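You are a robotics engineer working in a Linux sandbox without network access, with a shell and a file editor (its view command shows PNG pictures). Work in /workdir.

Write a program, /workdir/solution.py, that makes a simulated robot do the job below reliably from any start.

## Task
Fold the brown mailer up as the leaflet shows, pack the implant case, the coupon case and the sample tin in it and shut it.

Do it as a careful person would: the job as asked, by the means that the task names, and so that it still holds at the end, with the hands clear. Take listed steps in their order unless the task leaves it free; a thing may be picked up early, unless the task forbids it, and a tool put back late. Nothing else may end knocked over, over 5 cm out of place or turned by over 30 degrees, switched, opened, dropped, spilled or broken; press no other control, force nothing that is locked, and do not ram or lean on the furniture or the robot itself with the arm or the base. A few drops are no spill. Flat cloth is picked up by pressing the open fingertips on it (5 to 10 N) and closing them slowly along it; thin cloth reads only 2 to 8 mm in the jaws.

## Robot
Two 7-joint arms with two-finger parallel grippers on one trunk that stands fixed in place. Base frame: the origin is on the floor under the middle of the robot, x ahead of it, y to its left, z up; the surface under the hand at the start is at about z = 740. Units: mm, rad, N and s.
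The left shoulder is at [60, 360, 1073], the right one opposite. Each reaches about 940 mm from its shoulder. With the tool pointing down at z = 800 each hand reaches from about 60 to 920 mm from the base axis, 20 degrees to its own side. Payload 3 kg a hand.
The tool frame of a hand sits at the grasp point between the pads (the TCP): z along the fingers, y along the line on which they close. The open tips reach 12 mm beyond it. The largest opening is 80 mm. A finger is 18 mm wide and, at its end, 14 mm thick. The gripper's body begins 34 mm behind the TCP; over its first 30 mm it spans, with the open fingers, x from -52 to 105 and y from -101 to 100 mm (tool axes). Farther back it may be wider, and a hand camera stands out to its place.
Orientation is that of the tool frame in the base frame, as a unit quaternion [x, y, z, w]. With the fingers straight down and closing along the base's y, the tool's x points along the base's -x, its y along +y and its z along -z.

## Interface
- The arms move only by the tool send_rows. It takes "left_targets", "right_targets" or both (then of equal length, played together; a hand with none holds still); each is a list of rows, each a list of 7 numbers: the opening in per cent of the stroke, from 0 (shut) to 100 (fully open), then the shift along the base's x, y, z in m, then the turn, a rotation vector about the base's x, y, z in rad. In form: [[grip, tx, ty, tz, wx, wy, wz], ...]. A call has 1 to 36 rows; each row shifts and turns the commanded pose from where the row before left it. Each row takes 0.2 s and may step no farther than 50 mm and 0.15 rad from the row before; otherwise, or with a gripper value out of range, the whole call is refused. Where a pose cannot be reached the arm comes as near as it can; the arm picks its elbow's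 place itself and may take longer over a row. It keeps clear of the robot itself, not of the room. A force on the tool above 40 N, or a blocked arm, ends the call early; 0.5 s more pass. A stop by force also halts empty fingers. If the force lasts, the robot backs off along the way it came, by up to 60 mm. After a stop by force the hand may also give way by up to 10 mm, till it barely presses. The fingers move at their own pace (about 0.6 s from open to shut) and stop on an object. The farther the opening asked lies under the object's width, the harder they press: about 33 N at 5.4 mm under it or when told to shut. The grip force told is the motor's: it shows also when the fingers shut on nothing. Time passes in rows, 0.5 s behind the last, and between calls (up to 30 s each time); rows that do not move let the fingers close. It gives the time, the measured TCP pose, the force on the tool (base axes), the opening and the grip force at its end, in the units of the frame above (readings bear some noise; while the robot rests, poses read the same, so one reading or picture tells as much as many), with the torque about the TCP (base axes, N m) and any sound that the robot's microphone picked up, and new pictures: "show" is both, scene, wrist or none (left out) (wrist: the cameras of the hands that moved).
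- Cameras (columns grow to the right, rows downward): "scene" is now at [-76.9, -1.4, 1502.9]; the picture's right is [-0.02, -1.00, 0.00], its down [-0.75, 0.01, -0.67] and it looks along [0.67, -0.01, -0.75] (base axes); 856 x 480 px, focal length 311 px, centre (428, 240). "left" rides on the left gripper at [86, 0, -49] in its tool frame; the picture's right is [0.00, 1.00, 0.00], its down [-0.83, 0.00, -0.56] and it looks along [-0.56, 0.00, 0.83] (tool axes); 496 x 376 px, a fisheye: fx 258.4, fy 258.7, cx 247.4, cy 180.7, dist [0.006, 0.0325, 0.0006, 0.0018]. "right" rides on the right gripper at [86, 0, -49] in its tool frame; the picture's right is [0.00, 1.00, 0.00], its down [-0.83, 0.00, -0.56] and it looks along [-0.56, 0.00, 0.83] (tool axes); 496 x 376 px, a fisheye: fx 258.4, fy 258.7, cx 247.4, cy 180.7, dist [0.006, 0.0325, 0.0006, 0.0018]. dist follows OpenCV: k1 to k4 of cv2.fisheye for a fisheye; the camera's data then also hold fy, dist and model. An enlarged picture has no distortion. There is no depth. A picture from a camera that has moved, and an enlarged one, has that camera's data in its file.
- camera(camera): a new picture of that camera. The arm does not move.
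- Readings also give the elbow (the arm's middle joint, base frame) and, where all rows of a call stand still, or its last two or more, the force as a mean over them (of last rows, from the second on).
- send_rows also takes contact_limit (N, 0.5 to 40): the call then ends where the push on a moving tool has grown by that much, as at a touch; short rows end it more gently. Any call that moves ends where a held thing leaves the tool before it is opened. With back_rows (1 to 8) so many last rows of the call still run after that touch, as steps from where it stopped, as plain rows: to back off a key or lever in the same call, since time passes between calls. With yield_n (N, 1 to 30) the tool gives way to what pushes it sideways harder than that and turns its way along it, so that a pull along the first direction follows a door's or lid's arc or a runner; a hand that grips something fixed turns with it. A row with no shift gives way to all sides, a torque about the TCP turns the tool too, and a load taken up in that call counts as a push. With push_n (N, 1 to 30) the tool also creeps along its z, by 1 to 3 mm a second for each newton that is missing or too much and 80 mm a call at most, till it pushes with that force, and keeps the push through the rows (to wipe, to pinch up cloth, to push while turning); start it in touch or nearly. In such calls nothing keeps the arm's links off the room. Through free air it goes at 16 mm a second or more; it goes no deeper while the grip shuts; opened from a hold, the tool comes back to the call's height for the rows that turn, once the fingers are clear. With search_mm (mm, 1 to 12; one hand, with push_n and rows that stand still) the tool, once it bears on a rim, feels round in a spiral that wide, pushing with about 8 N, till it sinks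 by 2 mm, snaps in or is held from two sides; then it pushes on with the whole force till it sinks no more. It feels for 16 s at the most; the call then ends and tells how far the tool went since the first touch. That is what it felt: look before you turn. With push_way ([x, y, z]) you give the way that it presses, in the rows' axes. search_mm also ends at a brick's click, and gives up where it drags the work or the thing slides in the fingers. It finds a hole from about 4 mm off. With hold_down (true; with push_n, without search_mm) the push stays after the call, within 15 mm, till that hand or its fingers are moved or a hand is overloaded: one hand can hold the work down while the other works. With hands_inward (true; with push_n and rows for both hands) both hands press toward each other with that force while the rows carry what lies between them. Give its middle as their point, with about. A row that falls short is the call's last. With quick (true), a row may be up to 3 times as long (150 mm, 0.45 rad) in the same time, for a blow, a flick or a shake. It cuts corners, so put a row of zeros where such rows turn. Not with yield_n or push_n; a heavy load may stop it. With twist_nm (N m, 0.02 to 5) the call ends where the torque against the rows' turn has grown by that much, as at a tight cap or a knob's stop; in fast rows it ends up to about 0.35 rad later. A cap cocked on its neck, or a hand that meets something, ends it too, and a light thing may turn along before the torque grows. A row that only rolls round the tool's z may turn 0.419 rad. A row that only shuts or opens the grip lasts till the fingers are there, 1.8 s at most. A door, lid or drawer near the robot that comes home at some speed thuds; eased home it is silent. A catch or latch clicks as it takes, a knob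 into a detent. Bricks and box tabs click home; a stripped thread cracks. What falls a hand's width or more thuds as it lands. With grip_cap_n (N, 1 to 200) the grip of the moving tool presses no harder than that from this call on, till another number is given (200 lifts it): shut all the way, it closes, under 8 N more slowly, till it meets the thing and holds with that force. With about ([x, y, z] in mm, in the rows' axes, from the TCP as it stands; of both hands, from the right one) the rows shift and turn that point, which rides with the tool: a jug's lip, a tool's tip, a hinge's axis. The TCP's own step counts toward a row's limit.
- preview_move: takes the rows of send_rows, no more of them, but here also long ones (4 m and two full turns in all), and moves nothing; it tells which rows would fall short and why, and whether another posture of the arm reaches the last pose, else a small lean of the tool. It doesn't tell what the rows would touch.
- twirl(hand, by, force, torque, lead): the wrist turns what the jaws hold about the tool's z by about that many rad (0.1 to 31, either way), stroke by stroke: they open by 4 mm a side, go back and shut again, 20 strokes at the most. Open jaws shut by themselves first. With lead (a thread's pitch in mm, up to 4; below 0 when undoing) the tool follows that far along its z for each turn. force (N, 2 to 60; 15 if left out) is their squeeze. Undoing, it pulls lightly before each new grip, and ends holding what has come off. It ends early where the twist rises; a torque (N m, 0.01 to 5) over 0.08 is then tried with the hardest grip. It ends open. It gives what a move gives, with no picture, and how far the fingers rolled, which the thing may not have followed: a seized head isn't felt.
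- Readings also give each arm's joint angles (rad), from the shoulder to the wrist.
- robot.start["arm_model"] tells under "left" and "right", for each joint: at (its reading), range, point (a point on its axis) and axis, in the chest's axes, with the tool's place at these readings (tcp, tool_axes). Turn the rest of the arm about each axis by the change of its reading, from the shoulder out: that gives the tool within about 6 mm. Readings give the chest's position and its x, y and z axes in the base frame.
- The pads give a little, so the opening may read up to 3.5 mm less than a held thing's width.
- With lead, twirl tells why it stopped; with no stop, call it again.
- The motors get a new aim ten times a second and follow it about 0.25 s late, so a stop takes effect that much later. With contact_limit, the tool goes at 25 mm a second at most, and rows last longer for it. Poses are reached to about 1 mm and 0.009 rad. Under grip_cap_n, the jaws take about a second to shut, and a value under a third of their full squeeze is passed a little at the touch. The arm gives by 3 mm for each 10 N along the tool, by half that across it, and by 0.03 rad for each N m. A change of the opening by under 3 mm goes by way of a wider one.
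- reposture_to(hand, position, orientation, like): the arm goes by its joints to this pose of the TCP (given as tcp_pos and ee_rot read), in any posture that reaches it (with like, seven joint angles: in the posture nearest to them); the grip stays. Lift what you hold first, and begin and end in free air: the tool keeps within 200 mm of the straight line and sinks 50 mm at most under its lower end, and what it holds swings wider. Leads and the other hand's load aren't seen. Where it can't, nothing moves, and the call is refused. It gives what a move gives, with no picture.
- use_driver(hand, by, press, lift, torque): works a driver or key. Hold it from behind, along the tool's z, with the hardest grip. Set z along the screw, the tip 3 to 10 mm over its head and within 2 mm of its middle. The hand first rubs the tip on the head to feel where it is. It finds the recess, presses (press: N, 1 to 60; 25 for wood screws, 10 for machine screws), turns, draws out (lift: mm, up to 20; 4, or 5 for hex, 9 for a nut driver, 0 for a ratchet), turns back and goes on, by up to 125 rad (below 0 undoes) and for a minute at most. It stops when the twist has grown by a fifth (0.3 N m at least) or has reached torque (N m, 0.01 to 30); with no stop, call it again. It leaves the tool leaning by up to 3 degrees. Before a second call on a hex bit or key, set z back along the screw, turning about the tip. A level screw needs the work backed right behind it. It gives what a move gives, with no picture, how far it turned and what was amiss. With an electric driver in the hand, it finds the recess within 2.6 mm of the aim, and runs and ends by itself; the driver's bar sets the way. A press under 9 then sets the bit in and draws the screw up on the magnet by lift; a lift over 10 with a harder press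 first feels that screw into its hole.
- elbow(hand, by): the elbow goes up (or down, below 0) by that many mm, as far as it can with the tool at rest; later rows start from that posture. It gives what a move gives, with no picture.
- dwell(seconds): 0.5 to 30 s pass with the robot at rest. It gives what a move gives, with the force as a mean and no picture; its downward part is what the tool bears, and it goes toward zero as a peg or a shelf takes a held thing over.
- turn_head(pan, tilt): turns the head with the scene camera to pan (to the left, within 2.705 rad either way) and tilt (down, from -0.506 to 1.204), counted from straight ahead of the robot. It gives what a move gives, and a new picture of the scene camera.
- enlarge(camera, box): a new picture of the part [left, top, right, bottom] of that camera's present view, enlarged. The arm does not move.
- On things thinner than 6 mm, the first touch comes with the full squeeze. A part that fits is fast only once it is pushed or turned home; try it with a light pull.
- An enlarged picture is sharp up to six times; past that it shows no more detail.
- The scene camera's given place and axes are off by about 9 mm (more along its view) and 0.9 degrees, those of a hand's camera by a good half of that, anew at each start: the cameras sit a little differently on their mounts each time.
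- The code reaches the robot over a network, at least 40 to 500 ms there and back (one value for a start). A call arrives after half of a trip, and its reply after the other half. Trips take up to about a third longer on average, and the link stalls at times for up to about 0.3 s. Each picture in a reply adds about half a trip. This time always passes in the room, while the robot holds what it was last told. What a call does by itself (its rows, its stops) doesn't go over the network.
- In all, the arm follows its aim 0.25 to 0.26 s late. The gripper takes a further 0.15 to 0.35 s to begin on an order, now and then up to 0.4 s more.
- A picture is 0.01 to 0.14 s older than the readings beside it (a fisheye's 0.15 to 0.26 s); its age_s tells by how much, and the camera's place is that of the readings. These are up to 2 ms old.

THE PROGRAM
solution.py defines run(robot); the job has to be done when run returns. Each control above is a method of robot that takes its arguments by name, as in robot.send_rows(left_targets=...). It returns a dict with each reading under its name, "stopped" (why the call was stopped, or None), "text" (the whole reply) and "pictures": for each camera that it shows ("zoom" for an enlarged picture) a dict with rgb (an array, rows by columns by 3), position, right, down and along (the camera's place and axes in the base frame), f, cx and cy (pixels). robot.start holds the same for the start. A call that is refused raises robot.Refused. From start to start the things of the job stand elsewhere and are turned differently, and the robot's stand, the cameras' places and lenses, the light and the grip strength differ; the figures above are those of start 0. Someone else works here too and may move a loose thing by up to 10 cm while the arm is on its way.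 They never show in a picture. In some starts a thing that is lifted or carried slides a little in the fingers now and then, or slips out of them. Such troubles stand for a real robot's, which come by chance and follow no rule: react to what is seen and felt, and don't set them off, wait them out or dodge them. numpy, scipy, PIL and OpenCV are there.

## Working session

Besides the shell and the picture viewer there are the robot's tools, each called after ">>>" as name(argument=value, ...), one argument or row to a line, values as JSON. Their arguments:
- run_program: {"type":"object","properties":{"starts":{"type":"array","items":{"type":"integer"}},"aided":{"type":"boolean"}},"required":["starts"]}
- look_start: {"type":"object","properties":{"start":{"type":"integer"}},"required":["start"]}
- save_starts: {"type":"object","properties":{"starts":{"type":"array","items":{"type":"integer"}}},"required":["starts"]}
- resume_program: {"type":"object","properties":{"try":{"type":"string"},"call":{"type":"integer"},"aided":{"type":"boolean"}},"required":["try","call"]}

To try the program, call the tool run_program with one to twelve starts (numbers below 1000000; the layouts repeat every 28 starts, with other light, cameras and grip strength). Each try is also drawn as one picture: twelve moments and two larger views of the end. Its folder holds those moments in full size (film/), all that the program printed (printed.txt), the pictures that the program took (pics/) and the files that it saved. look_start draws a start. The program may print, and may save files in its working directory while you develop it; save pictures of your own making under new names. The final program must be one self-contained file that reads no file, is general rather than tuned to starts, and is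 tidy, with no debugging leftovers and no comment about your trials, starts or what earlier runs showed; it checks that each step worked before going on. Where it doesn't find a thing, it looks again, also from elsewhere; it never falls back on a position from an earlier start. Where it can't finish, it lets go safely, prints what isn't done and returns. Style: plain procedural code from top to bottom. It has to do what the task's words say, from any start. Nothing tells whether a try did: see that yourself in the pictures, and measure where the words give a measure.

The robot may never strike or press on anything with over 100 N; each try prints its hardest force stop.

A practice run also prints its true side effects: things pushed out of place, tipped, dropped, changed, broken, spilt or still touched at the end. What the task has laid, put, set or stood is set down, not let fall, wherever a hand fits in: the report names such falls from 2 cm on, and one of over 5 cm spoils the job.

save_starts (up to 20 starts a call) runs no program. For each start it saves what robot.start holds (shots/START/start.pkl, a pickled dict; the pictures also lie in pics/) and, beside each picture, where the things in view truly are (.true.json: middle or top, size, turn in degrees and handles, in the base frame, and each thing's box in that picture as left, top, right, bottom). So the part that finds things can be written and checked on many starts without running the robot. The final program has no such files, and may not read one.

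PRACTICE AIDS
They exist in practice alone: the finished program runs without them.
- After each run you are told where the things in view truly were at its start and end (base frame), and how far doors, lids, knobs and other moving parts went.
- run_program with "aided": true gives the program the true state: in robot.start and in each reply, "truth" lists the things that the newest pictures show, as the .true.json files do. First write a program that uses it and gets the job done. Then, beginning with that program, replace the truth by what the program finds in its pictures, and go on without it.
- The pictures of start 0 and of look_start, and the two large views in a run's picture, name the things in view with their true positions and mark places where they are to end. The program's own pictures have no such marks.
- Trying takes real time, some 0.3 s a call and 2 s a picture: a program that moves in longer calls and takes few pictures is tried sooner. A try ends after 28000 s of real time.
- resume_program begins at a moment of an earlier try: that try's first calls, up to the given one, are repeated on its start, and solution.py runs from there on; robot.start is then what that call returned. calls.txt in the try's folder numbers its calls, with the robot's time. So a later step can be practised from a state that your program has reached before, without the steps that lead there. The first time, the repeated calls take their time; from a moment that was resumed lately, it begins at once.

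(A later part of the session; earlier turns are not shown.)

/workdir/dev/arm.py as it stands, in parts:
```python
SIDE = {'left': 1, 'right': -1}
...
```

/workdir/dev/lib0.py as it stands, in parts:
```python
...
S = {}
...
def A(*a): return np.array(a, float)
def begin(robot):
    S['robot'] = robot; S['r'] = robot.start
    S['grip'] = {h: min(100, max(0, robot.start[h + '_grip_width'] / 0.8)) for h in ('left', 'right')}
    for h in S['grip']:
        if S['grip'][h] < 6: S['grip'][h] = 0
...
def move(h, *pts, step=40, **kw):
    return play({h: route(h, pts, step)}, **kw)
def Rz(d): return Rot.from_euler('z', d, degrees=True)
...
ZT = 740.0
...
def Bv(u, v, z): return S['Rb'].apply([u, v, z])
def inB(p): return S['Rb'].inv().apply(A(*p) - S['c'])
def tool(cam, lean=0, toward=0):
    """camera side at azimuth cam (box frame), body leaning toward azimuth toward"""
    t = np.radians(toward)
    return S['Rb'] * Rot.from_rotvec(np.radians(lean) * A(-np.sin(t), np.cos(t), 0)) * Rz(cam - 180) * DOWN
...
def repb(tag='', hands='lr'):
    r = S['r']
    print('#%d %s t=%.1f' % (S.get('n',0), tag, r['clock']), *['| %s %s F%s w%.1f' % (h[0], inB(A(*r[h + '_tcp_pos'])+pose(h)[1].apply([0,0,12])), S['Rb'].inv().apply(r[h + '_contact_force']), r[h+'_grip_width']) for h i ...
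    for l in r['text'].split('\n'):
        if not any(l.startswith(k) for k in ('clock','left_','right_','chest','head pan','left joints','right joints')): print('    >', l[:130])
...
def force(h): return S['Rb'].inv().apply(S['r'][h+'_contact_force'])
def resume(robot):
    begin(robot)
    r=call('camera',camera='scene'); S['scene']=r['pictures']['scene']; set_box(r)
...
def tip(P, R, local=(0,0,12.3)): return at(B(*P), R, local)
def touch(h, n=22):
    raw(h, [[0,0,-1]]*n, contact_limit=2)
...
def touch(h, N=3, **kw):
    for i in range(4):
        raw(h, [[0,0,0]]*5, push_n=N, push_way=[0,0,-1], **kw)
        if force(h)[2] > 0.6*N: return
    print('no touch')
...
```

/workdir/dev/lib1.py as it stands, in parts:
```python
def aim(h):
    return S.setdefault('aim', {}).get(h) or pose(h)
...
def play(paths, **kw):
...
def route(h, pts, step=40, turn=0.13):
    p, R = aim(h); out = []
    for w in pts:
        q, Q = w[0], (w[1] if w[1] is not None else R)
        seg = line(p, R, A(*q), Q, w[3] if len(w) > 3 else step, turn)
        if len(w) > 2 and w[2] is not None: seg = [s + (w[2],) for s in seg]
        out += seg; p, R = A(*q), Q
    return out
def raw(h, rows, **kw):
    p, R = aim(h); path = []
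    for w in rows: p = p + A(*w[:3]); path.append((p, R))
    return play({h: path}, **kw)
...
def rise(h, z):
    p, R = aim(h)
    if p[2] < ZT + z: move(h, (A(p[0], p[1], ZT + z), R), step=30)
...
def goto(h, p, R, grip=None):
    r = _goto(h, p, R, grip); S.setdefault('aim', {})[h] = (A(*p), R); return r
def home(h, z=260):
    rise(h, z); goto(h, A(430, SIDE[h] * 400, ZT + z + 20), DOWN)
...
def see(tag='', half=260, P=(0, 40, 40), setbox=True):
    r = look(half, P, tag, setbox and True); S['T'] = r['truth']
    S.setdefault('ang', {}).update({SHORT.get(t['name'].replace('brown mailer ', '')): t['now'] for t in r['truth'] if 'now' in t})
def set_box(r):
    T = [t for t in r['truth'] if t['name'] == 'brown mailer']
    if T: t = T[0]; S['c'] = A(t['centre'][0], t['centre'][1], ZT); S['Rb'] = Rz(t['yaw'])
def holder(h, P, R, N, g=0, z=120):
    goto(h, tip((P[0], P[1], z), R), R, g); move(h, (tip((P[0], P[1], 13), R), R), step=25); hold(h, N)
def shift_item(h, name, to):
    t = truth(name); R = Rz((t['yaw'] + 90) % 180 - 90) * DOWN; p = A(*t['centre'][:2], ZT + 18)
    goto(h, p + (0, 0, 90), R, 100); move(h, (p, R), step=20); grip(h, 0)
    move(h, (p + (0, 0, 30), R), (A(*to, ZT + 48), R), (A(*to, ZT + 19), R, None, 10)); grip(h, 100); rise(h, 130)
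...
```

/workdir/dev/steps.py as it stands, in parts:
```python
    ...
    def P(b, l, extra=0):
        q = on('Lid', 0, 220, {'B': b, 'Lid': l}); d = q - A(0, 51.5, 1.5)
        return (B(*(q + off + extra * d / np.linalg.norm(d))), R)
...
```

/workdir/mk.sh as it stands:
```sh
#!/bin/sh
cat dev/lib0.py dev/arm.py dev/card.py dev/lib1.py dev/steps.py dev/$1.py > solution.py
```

View /workdir/pics/m.png

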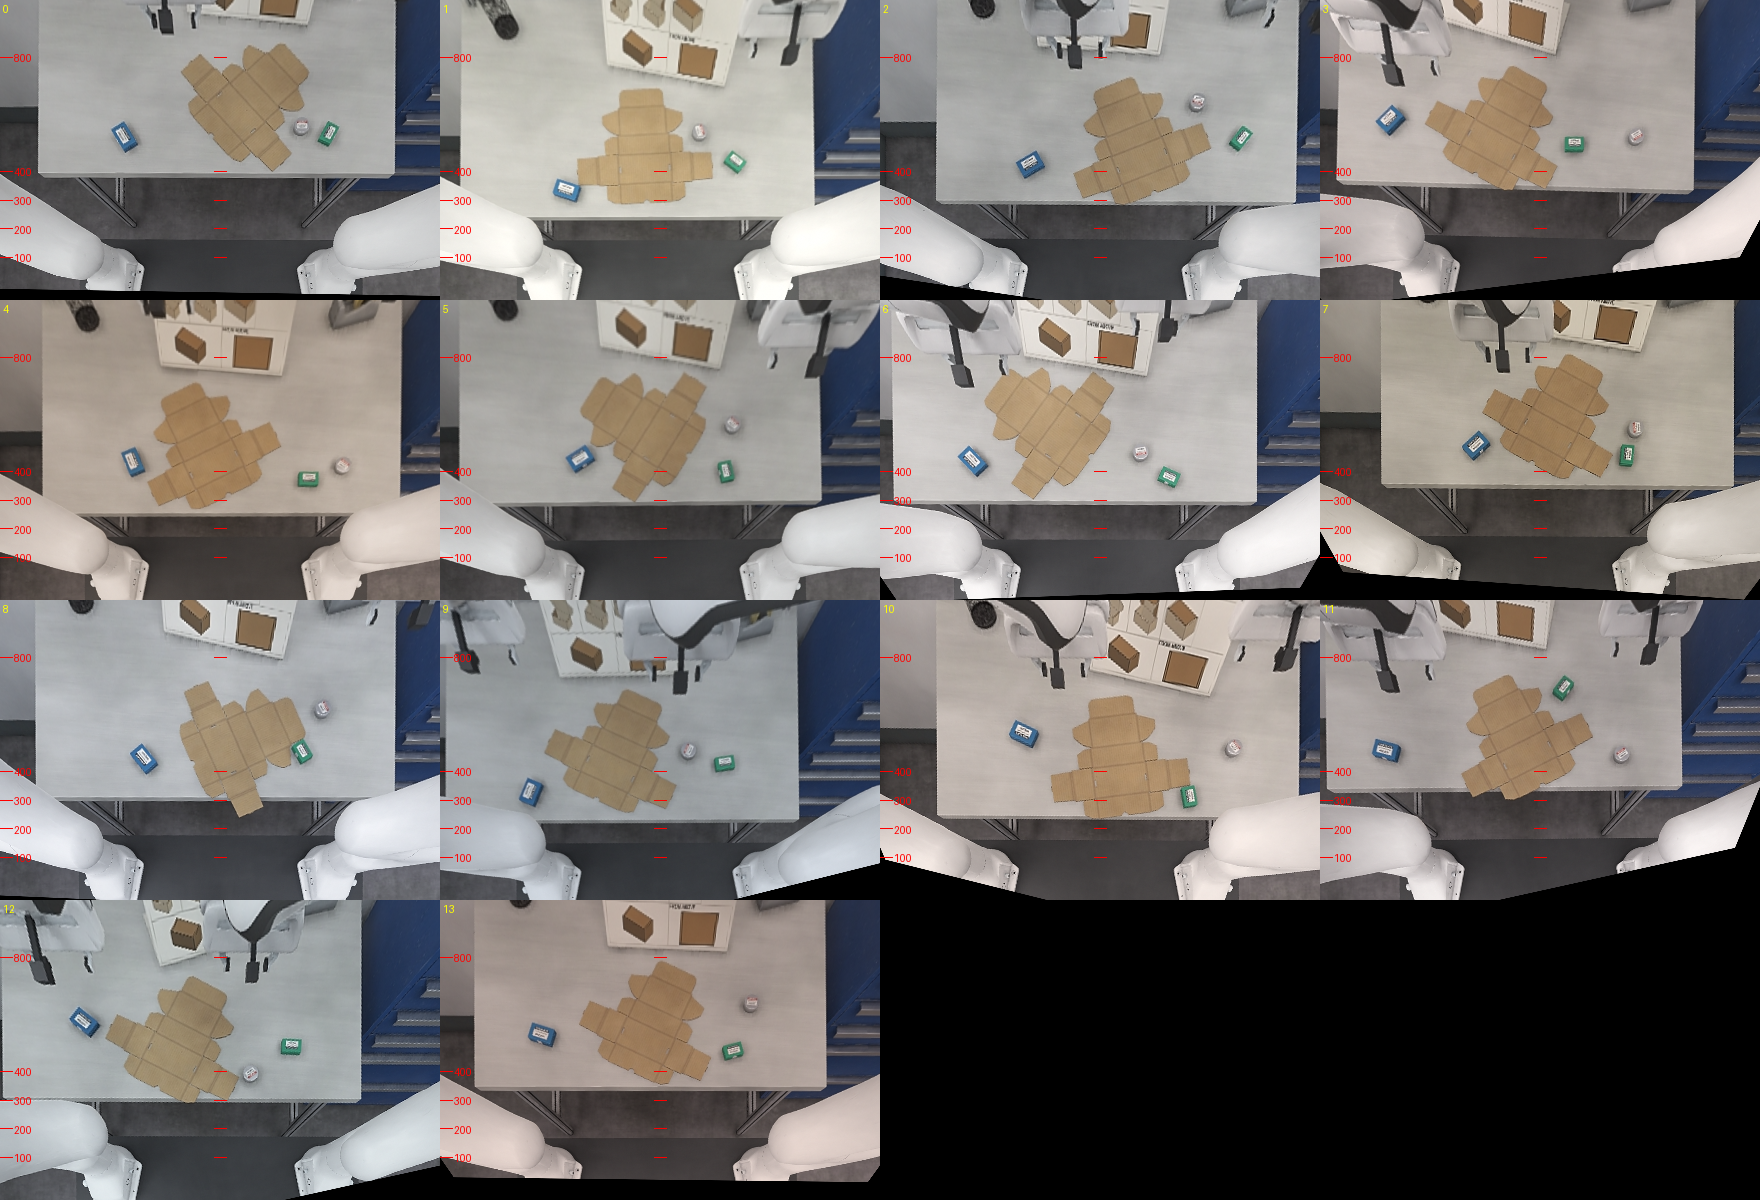

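```bash
cd /workdir
cat >> dev/steps.py <<'E'
def both(paths, **kw): return play(paths, **kw)
def cage(c1, yaw1=-90):
    c0, Rb0 = S['c'].copy(), S['Rb']; yaw0 = Rb0.as_euler('xyz', degrees=True)[2]; d = 1 if yaw0 > yaw1 else -1
    def W(h, c, z):
        s = -SIDE[h]; R = tool(0 if s > 0 else 180); return tip((s * (146.4 + c), -s * d * (66.5 + c), z), R), R
    for h in SIDE: goto(h, *W(h, 8, 100), 0)
    play({h: route(h, [W(h, 8, 6)], 25) for h in SIDE})
    for h in SIDE: touch(h, 2)
    repb('down'); z = {h: aim(h)[0][2] - ZT - 12.3 + 0.9 for h in SIDE}; print(z)
    play({h: route(h, [W(h, 1, z[h])], 3) for h in SIDE}); repb('caged')
    n = int(max(abs(yaw1 - yaw0) / 3, np.linalg.norm(c1 - c0) / 8)) + 1; P = {h: [] for h in SIDE}
    for k in range(1, n + 1):
        S['c'] = c0 + (c1 - c0) * k / n; S['Rb'] = Rz(yaw0 + (yaw1 - yaw0) * k / n)
        for h in SIDE: P[h].append(W(h, 1, z[h]))
    play(P); repb('moved')
    play({h: route(h, [W(h, 5, z[h]), W(h, 5, 100)], 25) for h in SIDE})
E
cat > dev/e22.py <<'E'
def chain_up(h, top=60):
    R = tool(-90); L = 230.5
    def W(r, z): return tip((0, 51.5 + r, z), R), R
    goto(h, *W(L + 17, 100), 0); move(h, W(L + 17, 7), step=25); touch(h, 2); repb('down')
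    z0 = aim(h)[0][2] - ZT - 12.3 + 0.6
    move(h, W(L + 8, z0), step=2); repb('near')
    pts = [W(L + 9 - w, z0 + z) for w, z in ((3, 0), (5, 1), (7, 4), (9, 8), (10, 14), (10, 22), (11, 32))]
    play({h: pts}); repb('lift'); see('', 260, (0, 120, 30), False)
    play({h: [W(L * np.cos(t) + 0, L * np.sin(t) - min(15, 60 * (t - 0.14))) for t in np.radians(np.arange(12, top + 1, 3))]}); repb('arc'); see('', 260, (0, 120, 60), False)
def run(robot):
    begin(robot); set_box(robot.start); S['T']=robot.start['truth']
    shift_item('left','implant case',(430,430)); shift_item('right','sample tin',(520,-400))
    cage(A(300+95,0,ZT)); 
    home('left',140); see('after')
    holder('right',(50,0),tool(0,15,0),20,100)
    chain_up('left')
E
./mk.sh e22
```

```text
(no output)
```

>>> run_program(
  starts=[5],
  aided=true,
)

```text
start 5: the program ran to its end; ended at 76 s after 43 calls; force stops 1, the hardest at 40 N; side effects: lab box is still touched; picture: runs/033_start5/film.png
truly, at the start (base frame, mm): brown mailer middle [518.0, 5.0, 741.0], turned -32.0 degrees; implant case middle [438.0, 275.0, 749.0], turned -57.0 degrees; brown mailer inside top [520.0, 8.0, 743.0], turned -32.0 degrees; coupon case middle [392.0, -221.0, 748.0], turned -169.0 degrees; sample tin middle [552.0, -245.0, 749.0], turned -133.0 degrees; brown mailer lid middle [609.0, 149.0, 741.0], turned to -0.0 degrees (shut 90.0, open 0.0); brown mailer right front ear middle [568.0, -127.0, 741.0], turned to -0.0 degrees (shut 90.0, open 0.0); brown mailer tuck flap middle [652.0, 217.0, 741.0], turned to -0.0 degrees (shut 90.0, open 0.0); brown mailer right lid wing middle [699.0, 91.0, 741.0], turned to 0.0 degrees (shut 90.0, open 0.0); brown mailer back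 wall middle [564.0, 78.0, 741.0], turned to -0.0 degrees (shut 90.0, open 0.0); brown mailer left lid wing middle [518.0, 206.0, 741.0], turned to 0.0 degrees (shut 90.0, open 0.0); brown mailer front wall middle [472.0, -68.0, 741.0], turned to 0.0 degrees (shut 90.0, open 0.0); brown mailer right back ear middle [658.0, 16.0, 741.0], turned to 0.0 degrees (shut 90.0, open 0.0); brown mailer left back ear middle [468.0, 136.0, 741.0], turned to 0.0 degrees (shut 90.0, open 0.0); brown mailer right outer wall middle [626.0, -63.0, 741.0], turned to -0.0 degrees (shut 90.0, open 0.0); brown mailer right wall top middle [658.0, -84.0, 741.0], turned to -0.0 degrees (shut 90.0, open 0.0)
truly, at the end (base frame, mm): brown mailer middle [396.0, 0.0, 741.0], turned -89.0 degrees; implant case middle [432.0, 430.0, 749.0], turned -57.0 degrees; brown mailer inside top [400.0, 0.0, 743.0], turned -89.0 degrees; coupon case middle [321.0, -220.0, 748.0], turned -176.0 degrees; sample tin middle [521.0, -399.0, 749.0], turned -133.0 degrees; brown mailer right outer wall middle [399.0, -128.0, 742.0], turned to 0.0 degrees (shut 90.0, open 0.0); brown mailer back wall middle [482.0, 2.0, 741.0], turned to -0.0 degrees (shut 90.0, open 0.0); brown mailer right back ear middle [483.0, -111.0, 742.0], turned to 0.2 degrees (shut 90.0, open 0.0); brown mailer front wall middle [310.0, -2.0, 742.0], turned to 0.1 degrees (shut 90.0, open 0.0); brown mailer right front ear middle [314.0, -115.0, 742.0], turned to 0.2 degrees (shut 90.0, open 0.0); brown mailer right wall top middle [400.0, -166.0, 742.0], turned to 0.0 degrees (shut 90.0, open 0.0); brown mailer right inner wall middle [401.0, -203.0, 742.0], turned to -0.0 degrees (shut 90.0, open 0.0); brown mailer right lid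 wing middle [568.0, -103.0, 742.0], turned to 0.2 degrees (shut 90.0, open 0.0); brown mailer lid middle [566.0, 4.0, 742.0], turned to 0.4 degrees (shut 90.0, open 0.0); brown mailer left outer wall middle [393.0, 128.0, 742.0], turned to 0.1 degrees (shut 90.0, open 0.0); brown mailer left back ear middle [477.0, 115.0, 742.0], turned to 0.4 degrees (shut 90.0, open 0.0)
truly, parts that move: brown mailer lid turns from 90 (shut) to 0 (open) degrees: -0 at the start, -0 to 0.4 on the way, 0.4 at the end; brown mailer right front ear turns from 90 (shut) to 0 (open) degrees: -0 at the start, -0 to 0.3 on the way, 0.2 at the end; brown mailer tuck flap turns from 90 (shut) to 0 (open) degrees: -0 at the start, -0 to -0 on the way, -0 at the end; brown mailer right lid wing turns from 90 (shut) to 0 (open) degrees: 0 at the start, 0 to 0.2 on the way, 0.2 at the end; brown mailer back wall turns from 90 (shut) to 0 (open) degrees: -0 at the start, -0 to -0 on the way, -0 at the end; brown mailer left lid wing turns from 90 (shut) to 0 (open) degrees: 0 at the start, 0 to 0 on the way, 0 at the end; brown mailer front wall turns from 90 (shut) to 0 (open) degrees: 0 at the start, 0 to 0.1 on the way, 0.1 at the end; brown mailer right back ear turns from 90 (shut) to 0 (open) degrees: 0 at the start, 0 to 0.2 on the way, 0.2 at the end
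#22 down t=39.3 | l [-155.6   74.7    0.4] F[0.2 0.7 1.6] w0.1 | r [154.4 -74.8   0.2] F[-0.2  0.3  1.9] w0.0
{'left': np.float64(0.9999999999999766), 'right': np.float64(0.8000000000000448)}
#23 caged t=40.7 | l [-147.3   67.5    1.5] F[ 0.1 -0.7 -0.3] w0.1 | r [146.4 -67.6   0.2] F[ 0.2 -0.1  0.9] w0.0
#24 moved t=45.3 | l [-147.4   67.1    1.7] F[ 0.   0.  -0.6] w0.1 | r [147.7 -67.9   0.4] F[0.1 1.8 2.4] w0.0
    after #28 ang:  box [0. 4. 2.] yaw -89 tilt 0
#38 down t=69.4 | l [ -0.3 299.    0.3] F[-0.9  1.   2. ] w0.1 | r [50.2  0.1  5.4] F[ 2.3 -4.1 19.8] w79.9
#39 near t=71.0 | l [ -1.  291.9   0.4] F[1.2 5.8 0.9] w0.1 | r [50.2  0.1  5.4] F[ 2.6 -3.1 19.9] w79.9
#40 TROUBLE t=72.2 | l [ -3.  290.1   2.7] F[-1.5  0.4 -0.5] w0.1 | r [50.6 -0.7  5.7] F[-0.4 -0.1 -0.2] w79.7
    > stops so far: 1, the hardest at 40 N
    > stopped in row 4 (right hand): the force on the tool passed its limit at 40 N (the readings are from after the stop); the commande
#40 lift t=72.2 | l [ -3.  290.1   2.7] F[-1.5  0.4 -0.5] w0.1 | r [50.6 -0.7  5.7] F[-0.4 -0.1 -0.2] w79.7
    > stops so far: 1, the hardest at 40 N
    > stopped in row 4 (right hand): the force on the tool passed its limit at 40 N (the readings are from after the stop); the commande
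     #41 ang:  box [ 0.9 -3.   1. ] yaw -89 tilt 0
#42 arc t=76.3 | l [  1.5 168.3 185.1] F[-0.6 -0.6 -1. ] w0.1 | r [50.7 -0.6  5.5] F[0.3 0.3 0.5] w79.7
    > stops so far: 1, the hardest at 40 N
     #43 ang:  box [-0.1 -3.   1. ] yaw -89 tilt 0
```

```bash
cd /workdir; cat > dev/e23.py <<'E'
def chain_lift(h, o, L, N, top=32, dz=3):
    way = Bv(-o[0], -o[1], 0).tolist(); o = A(*o, 0)
    raw(h, [[0, 0, 0.6]])
    for i in range(5):
        raw(h, [[0, 0, 0]] * 5, push_n=N, push_way=way); repb('load')
        if force(h) @ o > 0.7 * N: break
    last = 0
    for d in (4, 12, 22, top):
        th = np.radians(np.linspace(last, d, int((d - last) * L / 57.3 / dz) + 2)); last = d
        raw(h, [Bv(*(o * L * (np.cos(b) - np.cos(a)) + A(0, 0, L * (np.sin(b) - np.sin(a))))) for a, b in zip(th, th[1:])], push_n=N, push_way=way); repb('lift %d' % d); see('', 260, (0, 120, 40), False)
def run(robot):
    resume(robot); S['grip']={'left':0,'right':100}
    chain_lift('left',(0,1),230.5,4)
E
./mk.sh e23; sed -n 34,42p runs/033_start5/calls.txt
```

```text
34 61.6 s send_rows
35 64.7 s reposture_to
36 66.2 s send_rows
37 67.8 s send_rows
38 69.4 s send_rows
39 71.0 s send_rows
40 72.2 s send_rows
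41 72.3 s enlarge
42 76.3 s send_rows
```

>>> resume_program(
  try="033_start5",
  call=38,
  aided=true,
)

```text
start 5: the program ran to its end; ended at 86 s after 13 calls; force stops 0; side effects: lab box is still touched; lab box front is still touched; lab box back is still touched; picture: runs/034_start5/film.png
truly, at the start (base frame, mm): brown mailer middle [518.0, 5.0, 741.0], turned -32.0 degrees; implant case middle [438.0, 275.0, 749.0], turned -57.0 degrees; brown mailer inside top [520.0, 8.0, 743.0], turned -32.0 degrees; coupon case middle [392.0, -221.0, 748.0], turned -169.0 degrees; sample tin middle [552.0, -245.0, 749.0], turned -133.0 degrees; brown mailer lid middle [609.0, 149.0, 741.0], turned to -0.0 degrees (shut 90.0, open 0.0); brown mailer right front ear middle [568.0, -127.0, 741.0], turned to -0.0 degrees (shut 90.0, open 0.0); brown mailer tuck flap middle [652.0, 217.0, 741.0], turned to -0.0 degrees (shut 90.0, open 0.0); brown mailer right lid wing middle [699.0, 91.0, 741.0], turned to 0.0 degrees (shut 90.0, open 0.0); brown mailer back wall middle [564.0, 78.0, 741.0], turned to -0.0 degrees (shut 90.0, open 0.0); brown mailer left lid wing middle [518.0, 206.0, 741.0], turned to 0.0 degrees (shut 90.0, open 0.0); brown mailer front wall middle [472.0, -68.0, 741.0], turned to 0.0 degrees (shut 90.0, open 0.0); brown mailer right back ear middle [658.0, 16.0, 741.0], turned to 0.0 degrees (shut 90.0, open 0.0); brown mailer left back ear middle [468.0, 136.0, 741.0], turned to 0.0 degrees (shut 90.0, open 0.0); brown mailer right outer wall middle [626.0, -63.0, 741.0], turned to -0.0 degrees (shut 90.0, open 0.0); brown mailer right wall top middle [658.0, -84.0, 741.0], turned to -0.0 degrees (shut 90.0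, open 0.0)
truly, at the end (base frame, mm): brown mailer middle [399.0, 0.0, 741.0], turned -89.0 degrees; implant case middle [431.0, 430.0, 749.0], turned -57.0 degrees; brown mailer inside top [403.0, 1.0, 743.0], turned -89.0 degrees; coupon case middle [323.0, -220.0, 748.0], turned -176.0 degrees; sample tin middle [521.0, -399.0, 749.0], turned -133.0 degrees; brown mailer right outer wall middle [402.0, -128.0, 742.0], turned to 0.0 degrees (shut 90.0, open 0.0); brown mailer front wall middle [313.0, -1.0, 742.0], turned to 0.0 degrees (shut 90.0, open 0.0); brown mailer back wall middle [485.0, 2.0, 742.0], turned to 0.3 degrees (shut 90.0, open 0.0); brown mailer right front ear middle [317.0, -114.0, 742.0], turned to 0.1 degrees (shut 90.0, open 0.0); brown mailer right back ear middle [486.0, -111.0, 742.0], turned to 0.1 degrees (shut 90.0, open 0.0); brown mailer right wall top middle [402.0, -165.0, 742.0], turned to 0.0 degrees (shut 90.0, open 0.0); brown mailer tuck flap middle [650.0, 5.0, 742.0], turned to 0.9 degrees (shut 90.0, open 0.0); brown mailer lid middle [570.0, 4.0, 742.0], turned to -0.6 degrees (shut 90.0, open 0.0); brown mailer right inner wall middle [403.0, -202.0, 742.0], turned to -0.0 degrees (shut 90.0, open 0.0); brown mailer right lid wing middle [571.0, -104.0, 742.0], turned to 0.7 degrees (shut 90.0, open 0.0); brown mailer left lid wing middle [567.0, 111.0, 742.0], turned to 0.0 degrees (shut 90.0, open 0.0)
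truly, parts that move: brown mailer lid turns from 90 (shut) to 0 (open) degrees: -0 at the start, -0.6 to 4.8 on the way, -0.6 at the end; brown mailer right front ear turns from 90 (shut) to 0 (open) degrees: -0 at the start, -0 to 0.1 on the way, 0.1 at the end; brown mailer tuck flap turns from 90 (shut) to 0 (open) degrees: -0 at the start, -0 to 2.1 on the way, 0.9 at the end; brown mailer right lid wing turns from 90 (shut) to 0 (open) degrees: 0 at the start, 0 to 0.7 on the way, 0.7 at the end; brown mailer back wall turns from 90 (shut) to 0 (open) degrees: -0 at the start, -0 to 5.1 on the way, 0.3 at the end; brown mailer left lid wing turns from 90 (shut) to 0 (open) degrees: 0 at the start, 0 to 0 on the way, 0 at the end; brown mailer front wall turns from 90 (shut) to 0 (open) degrees: 0 at the start, 0 to 0 on the way, 0 at the end; brown mailer right back ear turns from 90 (shut) to 0 (open) degrees: 0 at the start, 0 to 0.1 on the way, 0.1 at the end
#3 load t=71.4 | l [ -0.7 294.8   0.3] F[-1.9  2.3  1.7] w0.0 | r [50.2 -0.   5.1] F[ 2.4 -2.9 19.5] w79.8
#4 load t=72.9 | l [ -0.8 293.    0.3] F[0.1 2.4 3.1] w0.0 | r [50.2 -0.   5.1] F[ 2.7 -2.8 19.1] w79.8
#5 load t=74.5 | l [ -1.  292.2   0.2] F[-0.5  3.1  2.9] w0.0 | r [50.2  0.1  5.1] F[ 2.3 -3.8 18.9] w79.8
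#6 lift 4 t=76.3 | l [ -0.8 291.4  15.3] F[0.2 4.  0.4] w0.0 | r [50.2 -0.   5.1] F[ 3.  -3.5 19.7] w79.8
     #7 ang: B=2 Lid=2 box [0. 0. 1.] yaw -89 tilt 0
#8 lift 12 t=79.2 | l [ -0.6 286.9  47.7] F[-0.9  0.1  1.1] w0.0 | r [50.1 -0.   5.1] F[ 2.1 -3.7 19.3] w79.8
     #9 ang: T=1 wR=1 box [0. 0. 1.] yaw -89 tilt 0
#10 lift 22 t=82.7 | l [ -0.3 255.9  86.4] F[-0.2  0.1  0.2] w0.0 | r [50.1  0.1  5.1] F[ 1.9 -3.6 19.7] w79.6
     #11 ang: T=1 wR=1 box [0. 0. 1.] yaw -89 tilt 0
#12 lift 32 t=86.2 | l [ -1.  219.1 122.4] F[ 0.1  1.1 -0.2] w0.0 | r [50.1  0.1  5.1] F[ 2.3 -3.1 19.6] w79.6
     #13 ang: T=1 wR=1 box [0. 0. 1.] yaw -89 tilt 0
```

```bash
cd /workdir; cat > dev/e23.py <<'E'
def chain_lift(h, az, hinge, L, N, side=0):
    o = A(np.cos(np.radians(az)), np.sin(np.radians(az)), 0); way = Bv(*-o).tolist(); up = A(0, 0, 1)
    raw(h, [[0, 0, 0.6]])
    for i in range(5):
        raw(h, [[0, 0, 0]] * 5, push_n=N, push_way=way); repb('load', h[0])
        if force(h) @ o > 0.7 * N: break
    p, R = aim(h); E0 = inB(p + R.apply([9, 0, 10.3]))
    def W(t, lam, d=2, E0=E0):
        t = np.radians(t); R = tool(az + 180, lam, az)
        return tip(E0 + o * L * (np.cos(t) - 1) + up * L * np.sin(t), R, (9, 0, 12.3 - d)), R
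    k = 57.3 / L
    play({h: [W(z * k, l) for z, l in ((3, 3), (7, 8), (12, 14), (18, 18), (25, 20), (32, 20), (40, 20))]}, push_n=N, push_way=way); repb('lift'); see('', 260, (0, 120, 40), False)
    print(E0)
    E0 = o * (hinge + L) + up * 1.5
    play({h: [W(t, l, d, E0) for t, l, d in ((13, 20, 6), (16, 20, 10), (19, 20, 14), (22, 20, 18), (26, 18, 18), (30, 16, 18))]}); repb('up'); see('', 260, (0, 120, 40), False)
    play({h: [W(t, max(0, 16 - (t - 30) * 0.6), 18, E0) for t in range(35, 61, 5)]}); repb('up'); see('', 260, (0, 120, 40), False)
def run(robot):
    resume(robot); S['grip']={'left':0,'right':100}
    chain_lift('left',90,51.5,230.5,5)
E
./mk.sh e23
```

```text
(no output)
```

>>> resume_program(
  try="033_start5",
  call=38,
  aided=true,
)

```text
start 5: the program ran to its end; ended at 79 s after 10 calls; force stops 0; side effects: lab box is still touched; lab box front is still touched; lab box back is still touched; picture: runs/035_start5/film.png
truly, at the start (base frame, mm): brown mailer middle [518.0, 5.0, 741.0], turned -32.0 degrees; implant case middle [438.0, 275.0, 749.0], turned -57.0 degrees; brown mailer inside top [520.0, 8.0, 743.0], turned -32.0 degrees; coupon case middle [392.0, -221.0, 748.0], turned -169.0 degrees; sample tin middle [552.0, -245.0, 749.0], turned -133.0 degrees; brown mailer lid middle [609.0, 149.0, 741.0], turned to -0.0 degrees (shut 90.0, open 0.0); brown mailer right front ear middle [568.0, -127.0, 741.0], turned to -0.0 degrees (shut 90.0, open 0.0); brown mailer tuck flap middle [652.0, 217.0, 741.0], turned to -0.0 degrees (shut 90.0, open 0.0); brown mailer right lid wing middle [699.0, 91.0, 741.0], turned to 0.0 degrees (shut 90.0, open 0.0); brown mailer back wall middle [564.0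, 78.0, 741.0], turned to -0.0 degrees (shut 90.0, open 0.0); brown mailer left lid wing middle [518.0, 206.0, 741.0], turned to 0.0 degrees (shut 90.0, open 0.0); brown mailer front wall middle [472.0, -68.0, 741.0], turned to 0.0 degrees (shut 90.0, open 0.0); brown mailer right back ear middle [658.0, 16.0, 741.0], turned to 0.0 degrees (shut 90.0, open 0.0); brown mailer left back ear middle [468.0, 136.0, 741.0], turned to 0.0 degrees (shut 90.0, open 0.0); brown mailer right outer wall middle [626.0, -63.0, 741.0], turned to -0.0 degrees (shut 90.0, open 0.0); brown mailer right wall top middle [658.0, -84.0, 741.0], turned to -0.0 degrees (shut 90.0, open 0.0)
truly, at the end (base frame, mm): brown mailer middle [398.0, 0.0, 741.0], turned -89.0 degrees; implant case middle [431.0, 430.0, 749.0], turned -57.0 degrees; brown mailer inside top [402.0, 0.0, 743.0], turned -89.0 degrees; coupon case middle [323.0, -220.0, 748.0], turned -176.0 degrees; sample tin middle [521.0, -399.0, 749.0], turned -133.0 degrees; brown mailer right outer wall middle [401.0, -128.0, 741.0], turned to 0.0 degrees (shut 90.0, open 0.0); brown mailer front wall middle [313.0, -1.0, 742.0], turned to 0.0 degrees (shut 90.0, open 0.0); brown mailer back wall middle [485.0, 2.0, 741.0], turned to 0.0 degrees (shut 90.0, open 0.0); brown mailer right front ear middle [316.0, -114.0, 742.0], turned to 0.1 degrees (shut 90.0, open 0.0); brown mailer right back ear middle [485.0, -110.0, 742.0], turned to 0.1 degrees (shut 90.0, open 0.0); brown mailer right wall top middle [402.0, -165.0, 742.0], turned to 0.0 degrees (shut 90.0, open 0.0); brown mailer right inner wall middle [403.0, -202.0, 742.0], turned to -0.0 degrees (shut 90.0, open 0.0); brown mailer right lid wing middle [570.0,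 -103.0, 746.0], turned to 0.1 degrees (shut 90.0, open 0.0); brown mailer lid middle [569.0, 4.0, 746.0], turned to 5.1 degrees (shut 90.0, open 0.0); brown mailer left outer wall middle [396.0, 128.0, 742.0], turned to 0.0 degrees (shut 90.0, open 0.0); brown mailer left front ear middle [311.0, 111.0, 742.0], turned to 0.0 degrees (shut 90.0, open 0.0)
truly, parts that move: brown mailer lid turns from 90 (shut) to 0 (open) degrees: -0 at the start, -0 to 6.3 on the way, 5.1 at the end; brown mailer right front ear turns from 90 (shut) to 0 (open) degrees: -0 at the start, -0 to 0.1 on the way, 0.1 at the end; brown mailer tuck flap turns from 90 (shut) to 0 (open) degrees: -0 at the start, -0 to 3.3 on the way, 3.3 at the end; brown mailer right lid wing turns from 90 (shut) to 0 (open) degrees: 0 at the start, 0 to 0.1 on the way, 0.1 at the end; brown mailer back wall turns from 90 (shut) to 0 (open) degrees: -0 at the start, -0 to 4.5 on the way, 0 at the end; brown mailer left lid wing turns from 90 (shut) to 0 (open) degrees: 0 at the start, 0 to 0 on the way, 0 at the end; brown mailer front wall turns from 90 (shut) to 0 (open) degrees: 0 at the start, 0 to 0 on the way, 0 at the end; brown mailer right back ear turns from 90 (shut) to 0 (open) degrees: 0 at the start, 0 to 0.1 on the way, 0.1 at the end
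#3 load t=71.4 | l [ -0.8 294.2   0.3] F[-1.7  2.6  1.4] w0.0
#4 load t=72.9 | l [ -0.7 291.9   0.3] F[1.  5.3 2.5] w0.0
#5 lift t=74.9 | l [ -2.  287.4  36.4] F[-1.  5.  0.] w0.0 | r [50.1 -0.5  5.1] F[ 2.  -4.1 18.6] w79.5
     #6 ang: T=2 B=4 Lid=6 box [-0. -1.  1.] yaw -89 tilt 0
[ -0.9 282.1   1.2]
#7 up t=77.1 | l [  1.5 252.7  97.1] F[-1.2  0.5  0.9] w0.0 | r [50.1 -0.4  5.1] F[ 1.8 -5.1 20.5] w79.5
     #8 ang: T=3 Lid=5 box [-0. -1.  1.] yaw -89 tilt 0
#9 up t=79.1 | l [  1.2 173.4 183.2] F[-0.7 -0.5  0.7] w0.0 | r [50.1 -0.4  5.1] F[ 2.1 -4.1 20. ] w79.5
     #10 ang: Lid=5 box [-0. -1.  1.] yaw -89 tilt 0
```

```bash
cd /workdir; cat > dev/e23.py <<'E'
def chain_lift(h, az, hinge, L, N, side=0):
    o = A(np.cos(np.radians(az)), np.sin(np.radians(az)), 0); way = Bv(*-o).tolist(); up = A(0, 0, 1)
    raw(h, [[0, 0, 0.6]])
    for i in range(5):
        raw(h, [[0, 0, 0]] * 5, push_n=N, push_way=way); repb('load', h[0])
        if force(h) @ o > 0.7 * N: break
    p, R = aim(h); E0 = inB(p + R.apply([9, 0, 10.3])); print(E0)
    def W(t, lam, d=2, over=0):
        t = np.radians(t); R = tool(az + 180, lam, az)
        return tip(E0 + o * ((L - over) * np.cos(t) - L) + up * (L - over) * np.sin(t), R, (9, 0, 12.3 - d)), R
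    k = 57.3 / L
    play({h: [W(z * k, l) for z, l in ((3, 3), (7, 7), (12, 11), (18, 12), (25, 12), (32, 12), (40, 12))]}, push_n=N, push_way=way); repb('lift'); see('', 260, (0, 120, 40), False)
    p, R = aim(h); print(inB(p)-inB(W(40*k,12)[0]))
    E0 = E0 + o * (o @ (inB(p) - inB(W(40 * k, 12)[0])))
    play({h: [W(t, 12, 2, w) for t, w in ((12, 1.5), (14, 2.5), (17, 3), (20, 3), (23, 3), (26, 3))]}); repb('up'); see('', 260, (0, 120, 40), False)
    play({h: [W(t, max(0, 12 - (t - 30) * 0.4), min(18, t - 26), 3) for t in range(30, 61, 3)]}); repb('up'); see('', 260, (0, 120, 40), False)
    raw(h, [Bv(0,10,-3)]*14); see('free', 260, (0, 120, 40), False)
def run(robot):
    resume(robot); S['grip']={'left':0,'right':100}
    chain_lift('left',90,51.5,230.5,5)
E
./mk.sh e23
```

```text
(no output)
```

>>> resume_program(
  try="033_start5",
  call=38,
  aided=true,
)

```text
start 5: the program ran to its end; ended at 83 s after 12 calls; force stops 0; side effects: lab box is still touched; lab box front is still touched; lab box back is still touched; picture: runs/036_start5/film.png
truly, at the start (base frame, mm): brown mailer middle [518.0, 5.0, 741.0], turned -32.0 degrees; implant case middle [438.0, 275.0, 749.0], turned -57.0 degrees; brown mailer inside top [520.0, 8.0, 743.0], turned -32.0 degrees; coupon case middle [392.0, -221.0, 748.0], turned -169.0 degrees; sample tin middle [552.0, -245.0, 749.0], turned -133.0 degrees; brown mailer lid middle [609.0, 149.0, 741.0], turned to -0.0 degrees (shut 90.0, open 0.0); brown mailer right front ear middle [568.0, -127.0, 741.0], turned to -0.0 degrees (shut 90.0, open 0.0); brown mailer tuck flap middle [652.0, 217.0, 741.0], turned to -0.0 degrees (shut 90.0, open 0.0); brown mailer right lid wing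 middle [699.0, 91.0, 741.0], turned to 0.0 degrees (shut 90.0, open 0.0); brown mailer back wall middle [564.0, 78.0, 741.0], turned to -0.0 degrees (shut 90.0, open 0.0); brown mailer left lid wing middle [518.0, 206.0, 741.0], turned to 0.0 degrees (shut 90.0, open 0.0); brown mailer front wall middle [472.0, -68.0, 741.0], turned to 0.0 degrees (shut 90.0, open 0.0); brown mailer right back ear middle [658.0, 16.0, 741.0], turned to 0.0 degrees (shut 90.0, open 0.0); brown mailer left back ear middle [468.0, 136.0, 741.0], turned to 0.0 degrees (shut 90.0, open 0.0); brown mailer right outer wall middle [626.0, -63.0, 741.0], turned to -0.0 degrees (shut 90.0, open 0.0); brown mailer right wall top middle [658.0, -84.0, 741.0], turned to -0.0 degrees (shut 90.0, open 0.0)
truly, at the end (base frame, mm): brown mailer middle [399.0, 0.0, 741.0], turned -89.0 degrees; implant case middle [431.0, 430.0, 749.0], turned -57.0 degrees; brown mailer inside top [403.0, 1.0, 743.0], turned -89.0 degrees; coupon case middle [323.0, -220.0, 748.0], turned -176.0 degrees; sample tin middle [521.0, -399.0, 749.0], turned -133.0 degrees; brown mailer right outer wall middle [401.0, -128.0, 741.0], turned to 0.0 degrees (shut 90.0, open 0.0); brown mailer front wall middle [313.0, -1.0, 742.0], turned to 0.0 degrees (shut 90.0, open 0.0); brown mailer back wall middle [485.0, 2.0, 741.0], turned to 0.0 degrees (shut 90.0, open 0.0); brown mailer right front ear middle [317.0, -114.0, 742.0], turned to 0.1 degrees (shut 90.0, open 0.0); brown mailer right back ear middle [486.0, -110.0, 742.0], turned to 0.1 degrees (shut 90.0, open 0.0); brown mailer right wall top middle [402.0, -165.0, 742.0], turned to 0.0 degrees (shut 90.0, open 0.0); brown mailer tuck flap middle [648.0, 6.0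, 765.0], turned to 0.1 degrees (shut 90.0, open 0.0); brown mailer right inner wall middle [403.0, -202.0, 742.0], turned to -0.0 degrees (shut 90.0, open 0.0); brown mailer right lid wing middle [570.0, -103.0, 750.0], turned to 0.1 degrees (shut 90.0, open 0.0); brown mailer lid middle [568.0, 4.0, 750.0], turned to 10.3 degrees (shut 90.0, open 0.0); leaflet middle [885.0, -19.0, 873.0], turned -101.0 degrees
truly, parts that move: brown mailer lid turns from 90 (shut) to 0 (open) degrees: -0 at the start, -0 to 17.5 on the way, 10.3 at the end; brown mailer right front ear turns from 90 (shut) to 0 (open) degrees: -0 at the start, -0 to 0.1 on the way, 0.1 at the end; brown mailer tuck flap turns from 90 (shut) to 0 (open) degrees: -0 at the start, -0 to 8.5 on the way, 0.1 at the end; brown mailer right lid wing turns from 90 (shut) to 0 (open) degrees: 0 at the start, 0 to 0.1 on the way, 0.1 at the end; brown mailer back wall turns from 90 (shut) to 0 (open) degrees: -0 at the start, -0 to 11.1 on the way, 0 at the end; brown mailer left lid wing turns from 90 (shut) to 0 (open) degrees: 0 at the start, 0 to 0 on the way, 0 at the end; brown mailer front wall turns from 90 (shut) to 0 (open) degrees: 0 at the start, 0 to 0 on the way, 0 at the end; brown mailer right back ear turns from 90 (shut) to 0 (open) degrees: 0 at the start, 0 to 0.1 on the way, 0.1 at the end
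#3 load t=71.4 | l [ -0.8 294.2   0.3] F[-1.7  2.6  1.4] w0.0
#4 load t=72.9 | l [ -0.7 291.9   0.3] F[1.  5.3 2.5] w0.0
[ -0.9 282.1   1.2]
#5 lift t=74.9 | l [ -1.7 287.9  37.5] F[-0.   4.7  0.1] w0.0 | r [50.1 -0.3  5.1] F[ 2.4 -4.2 19.3] w79.5
     #6 ang: T=2 B=5 Lid=6 box [0. 0. 1.] yaw -89 tilt 0
[-0.8  0.1 -0.2]
#7 up t=76.8 | l [ -1.2 265.4  98.1] F[-1.6  4.2  1.1] w0.0 | r [50.1 -0.3  5.1] F[ 1.9 -3.9 19. ] w79.5
     #8 ang: T=8 B=11 Lid=18 box [0. 0. 1.] yaw -89 tilt 0
#9 up t=79.7 | l [ -0.1 173.7 180.4] F[ 0.3 -0.2  0.3] w0.0 | r [50.1 -0.2  5.1] F[ 0.3 -4.  17.4] w79.5
     #10 ang: Lid=10 box [0. 0. 1.] yaw -89 tilt 0
    free #12 ang: Lid=10 box [0. 0. 1.] yaw -89 tilt 0
```

```bash
cd /workdir; cat >> dev/steps.py <<'E'
def azv(az): return A(np.cos(np.radians(az)), np.sin(np.radians(az)), 0)
UP = A(0, 0, 1)
def lean_on(h, o, N):
    way = Bv(*-o).tolist()
    for i in range(6):
        raw(h, [[0, 0, 0]] * 5, push_n=N, push_way=way)
        if force(h) @ o > 0.7 * N: break
    repb('load'); return way
def pry(h, az, hinge, L, side, N=5, top=80):
    o = azv(az); s = A(-o[1], o[0], 0) * side; R = tool(az + 180)
    goto(h, tip(o * (hinge + L + 16) + s + UP * 100, R), R, 0); move(h, (tip(o * (hinge + L + 16) + s + UP * 7, R), R), step=25); touch(h, 2)
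    raw(h, [[0, 0, 0.6]]); way = lean_on(h, o, N)
    p, R = aim(h); E0 = inB(p + R.apply([9, 0, 10.3]))
    def W(z, lam, over=0):
        R = tool(az + 180, lam, az)
        return tip(E0 + o * (np.sqrt(L * L - z * z) - L - over) + UP * z, R, (9, 0, 10.3)), R
    play({h: [W(z, l) for z, l in ((3, 3), (7, 7), (12, 11), (18, 12), (25, 12), (32, 12), (40, 12))]}, push_n=N, push_way=way); repb('lift')
    E0 = E0 + o * (o @ (inB(aim(h)[0]) - inB(W(40, 12)[0])))
    play({h: [W(z, 12, min(3, (z - 40) / 7)) for z in range(50, top + 1, 10)] + [W(top - 5, 12, -5), W(top - 10, 12, -20), W(top, 0, -40)]}); repb('pried')
    see('', 260, (0, 120, 40))
def pad(az, cam, lean, w):
    R = tool(cam, lean, az); s = np.sign(R.apply([0, 1, 0]) @ Bv(*azv(az)))
    return R, s
E
cat > dev/e24.py <<'E'
def swing(h, side):
    o = azv(90); L = 230.5
    def W(P, lam, d, w=80):
        R, s = pad(90, 180, lam, w); return tip(P + A(side, 0, 0), R, (0, s * w / 2, 12.3 - d)), R
    rise(h, 130); goto(h, *W(A(0, 290, 120), 10, 0), 100); move(h, W(A(0, 290, 5), 10, 0), step=20); see('down', 260, (0, 120, 40), False)
    lean_on(h, o, 2.5)
    p, R = aim(h); s = pad(90, 180, 10, 80)[1]; E = inB(p + R.apply([0, s * 40, 12.3 - 20])); print('edge', E)
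    H = A(0, 51.5, 1.5); r = np.hypot(*(E - H)[1:]); t0 = np.degrees(np.arctan2(*(E - H)[:0:-1]))
    def P(t):
        q = r - min(4, (t - t0) * 0.25); return H + q * A(0, np.cos(np.radians(t)), np.sin(np.radians(t)))
    play({h: [W(P(t), 10, 20) for t in np.arange(t0 + 2, 30, 2.5)]}); repb('30'); see('', 260, (0, 120, 60), False)
    play({h: [W(P(t), 10 * (90 - t) / 60, 20 + (t - 30) / 6) for t in np.arange(30, 91, 5)]}); repb('90'); see('', 260, (0, 80, 100), False)
    play({h: [W(P(90), 0, 30, w) + (max(0, w - 3) / 0.8,) for w in (70, 60, 50, 40, 30, 20, 10, 3, 3, 3, 3)]}); repb('pinch'); see('', 260, (0, 80, 100), False)
def run(robot):
    begin(robot); set_box(robot.start); S['T']=robot.start['truth']
    shift_item('left','implant case',(430,480)); shift_item('right','sample tin',(520,-400)); shift_item('right','coupon case',(400,-400))
    cage(A(300+90,60,ZT)); 
    home('left',140); see('after')
    holder('right',(170,0),tool(0,35,0),30,100)
    pry('left',90,51.5,230.5,-20)
    swing('left',20)
E
./mk.sh e24
```

```text
(no output)
```

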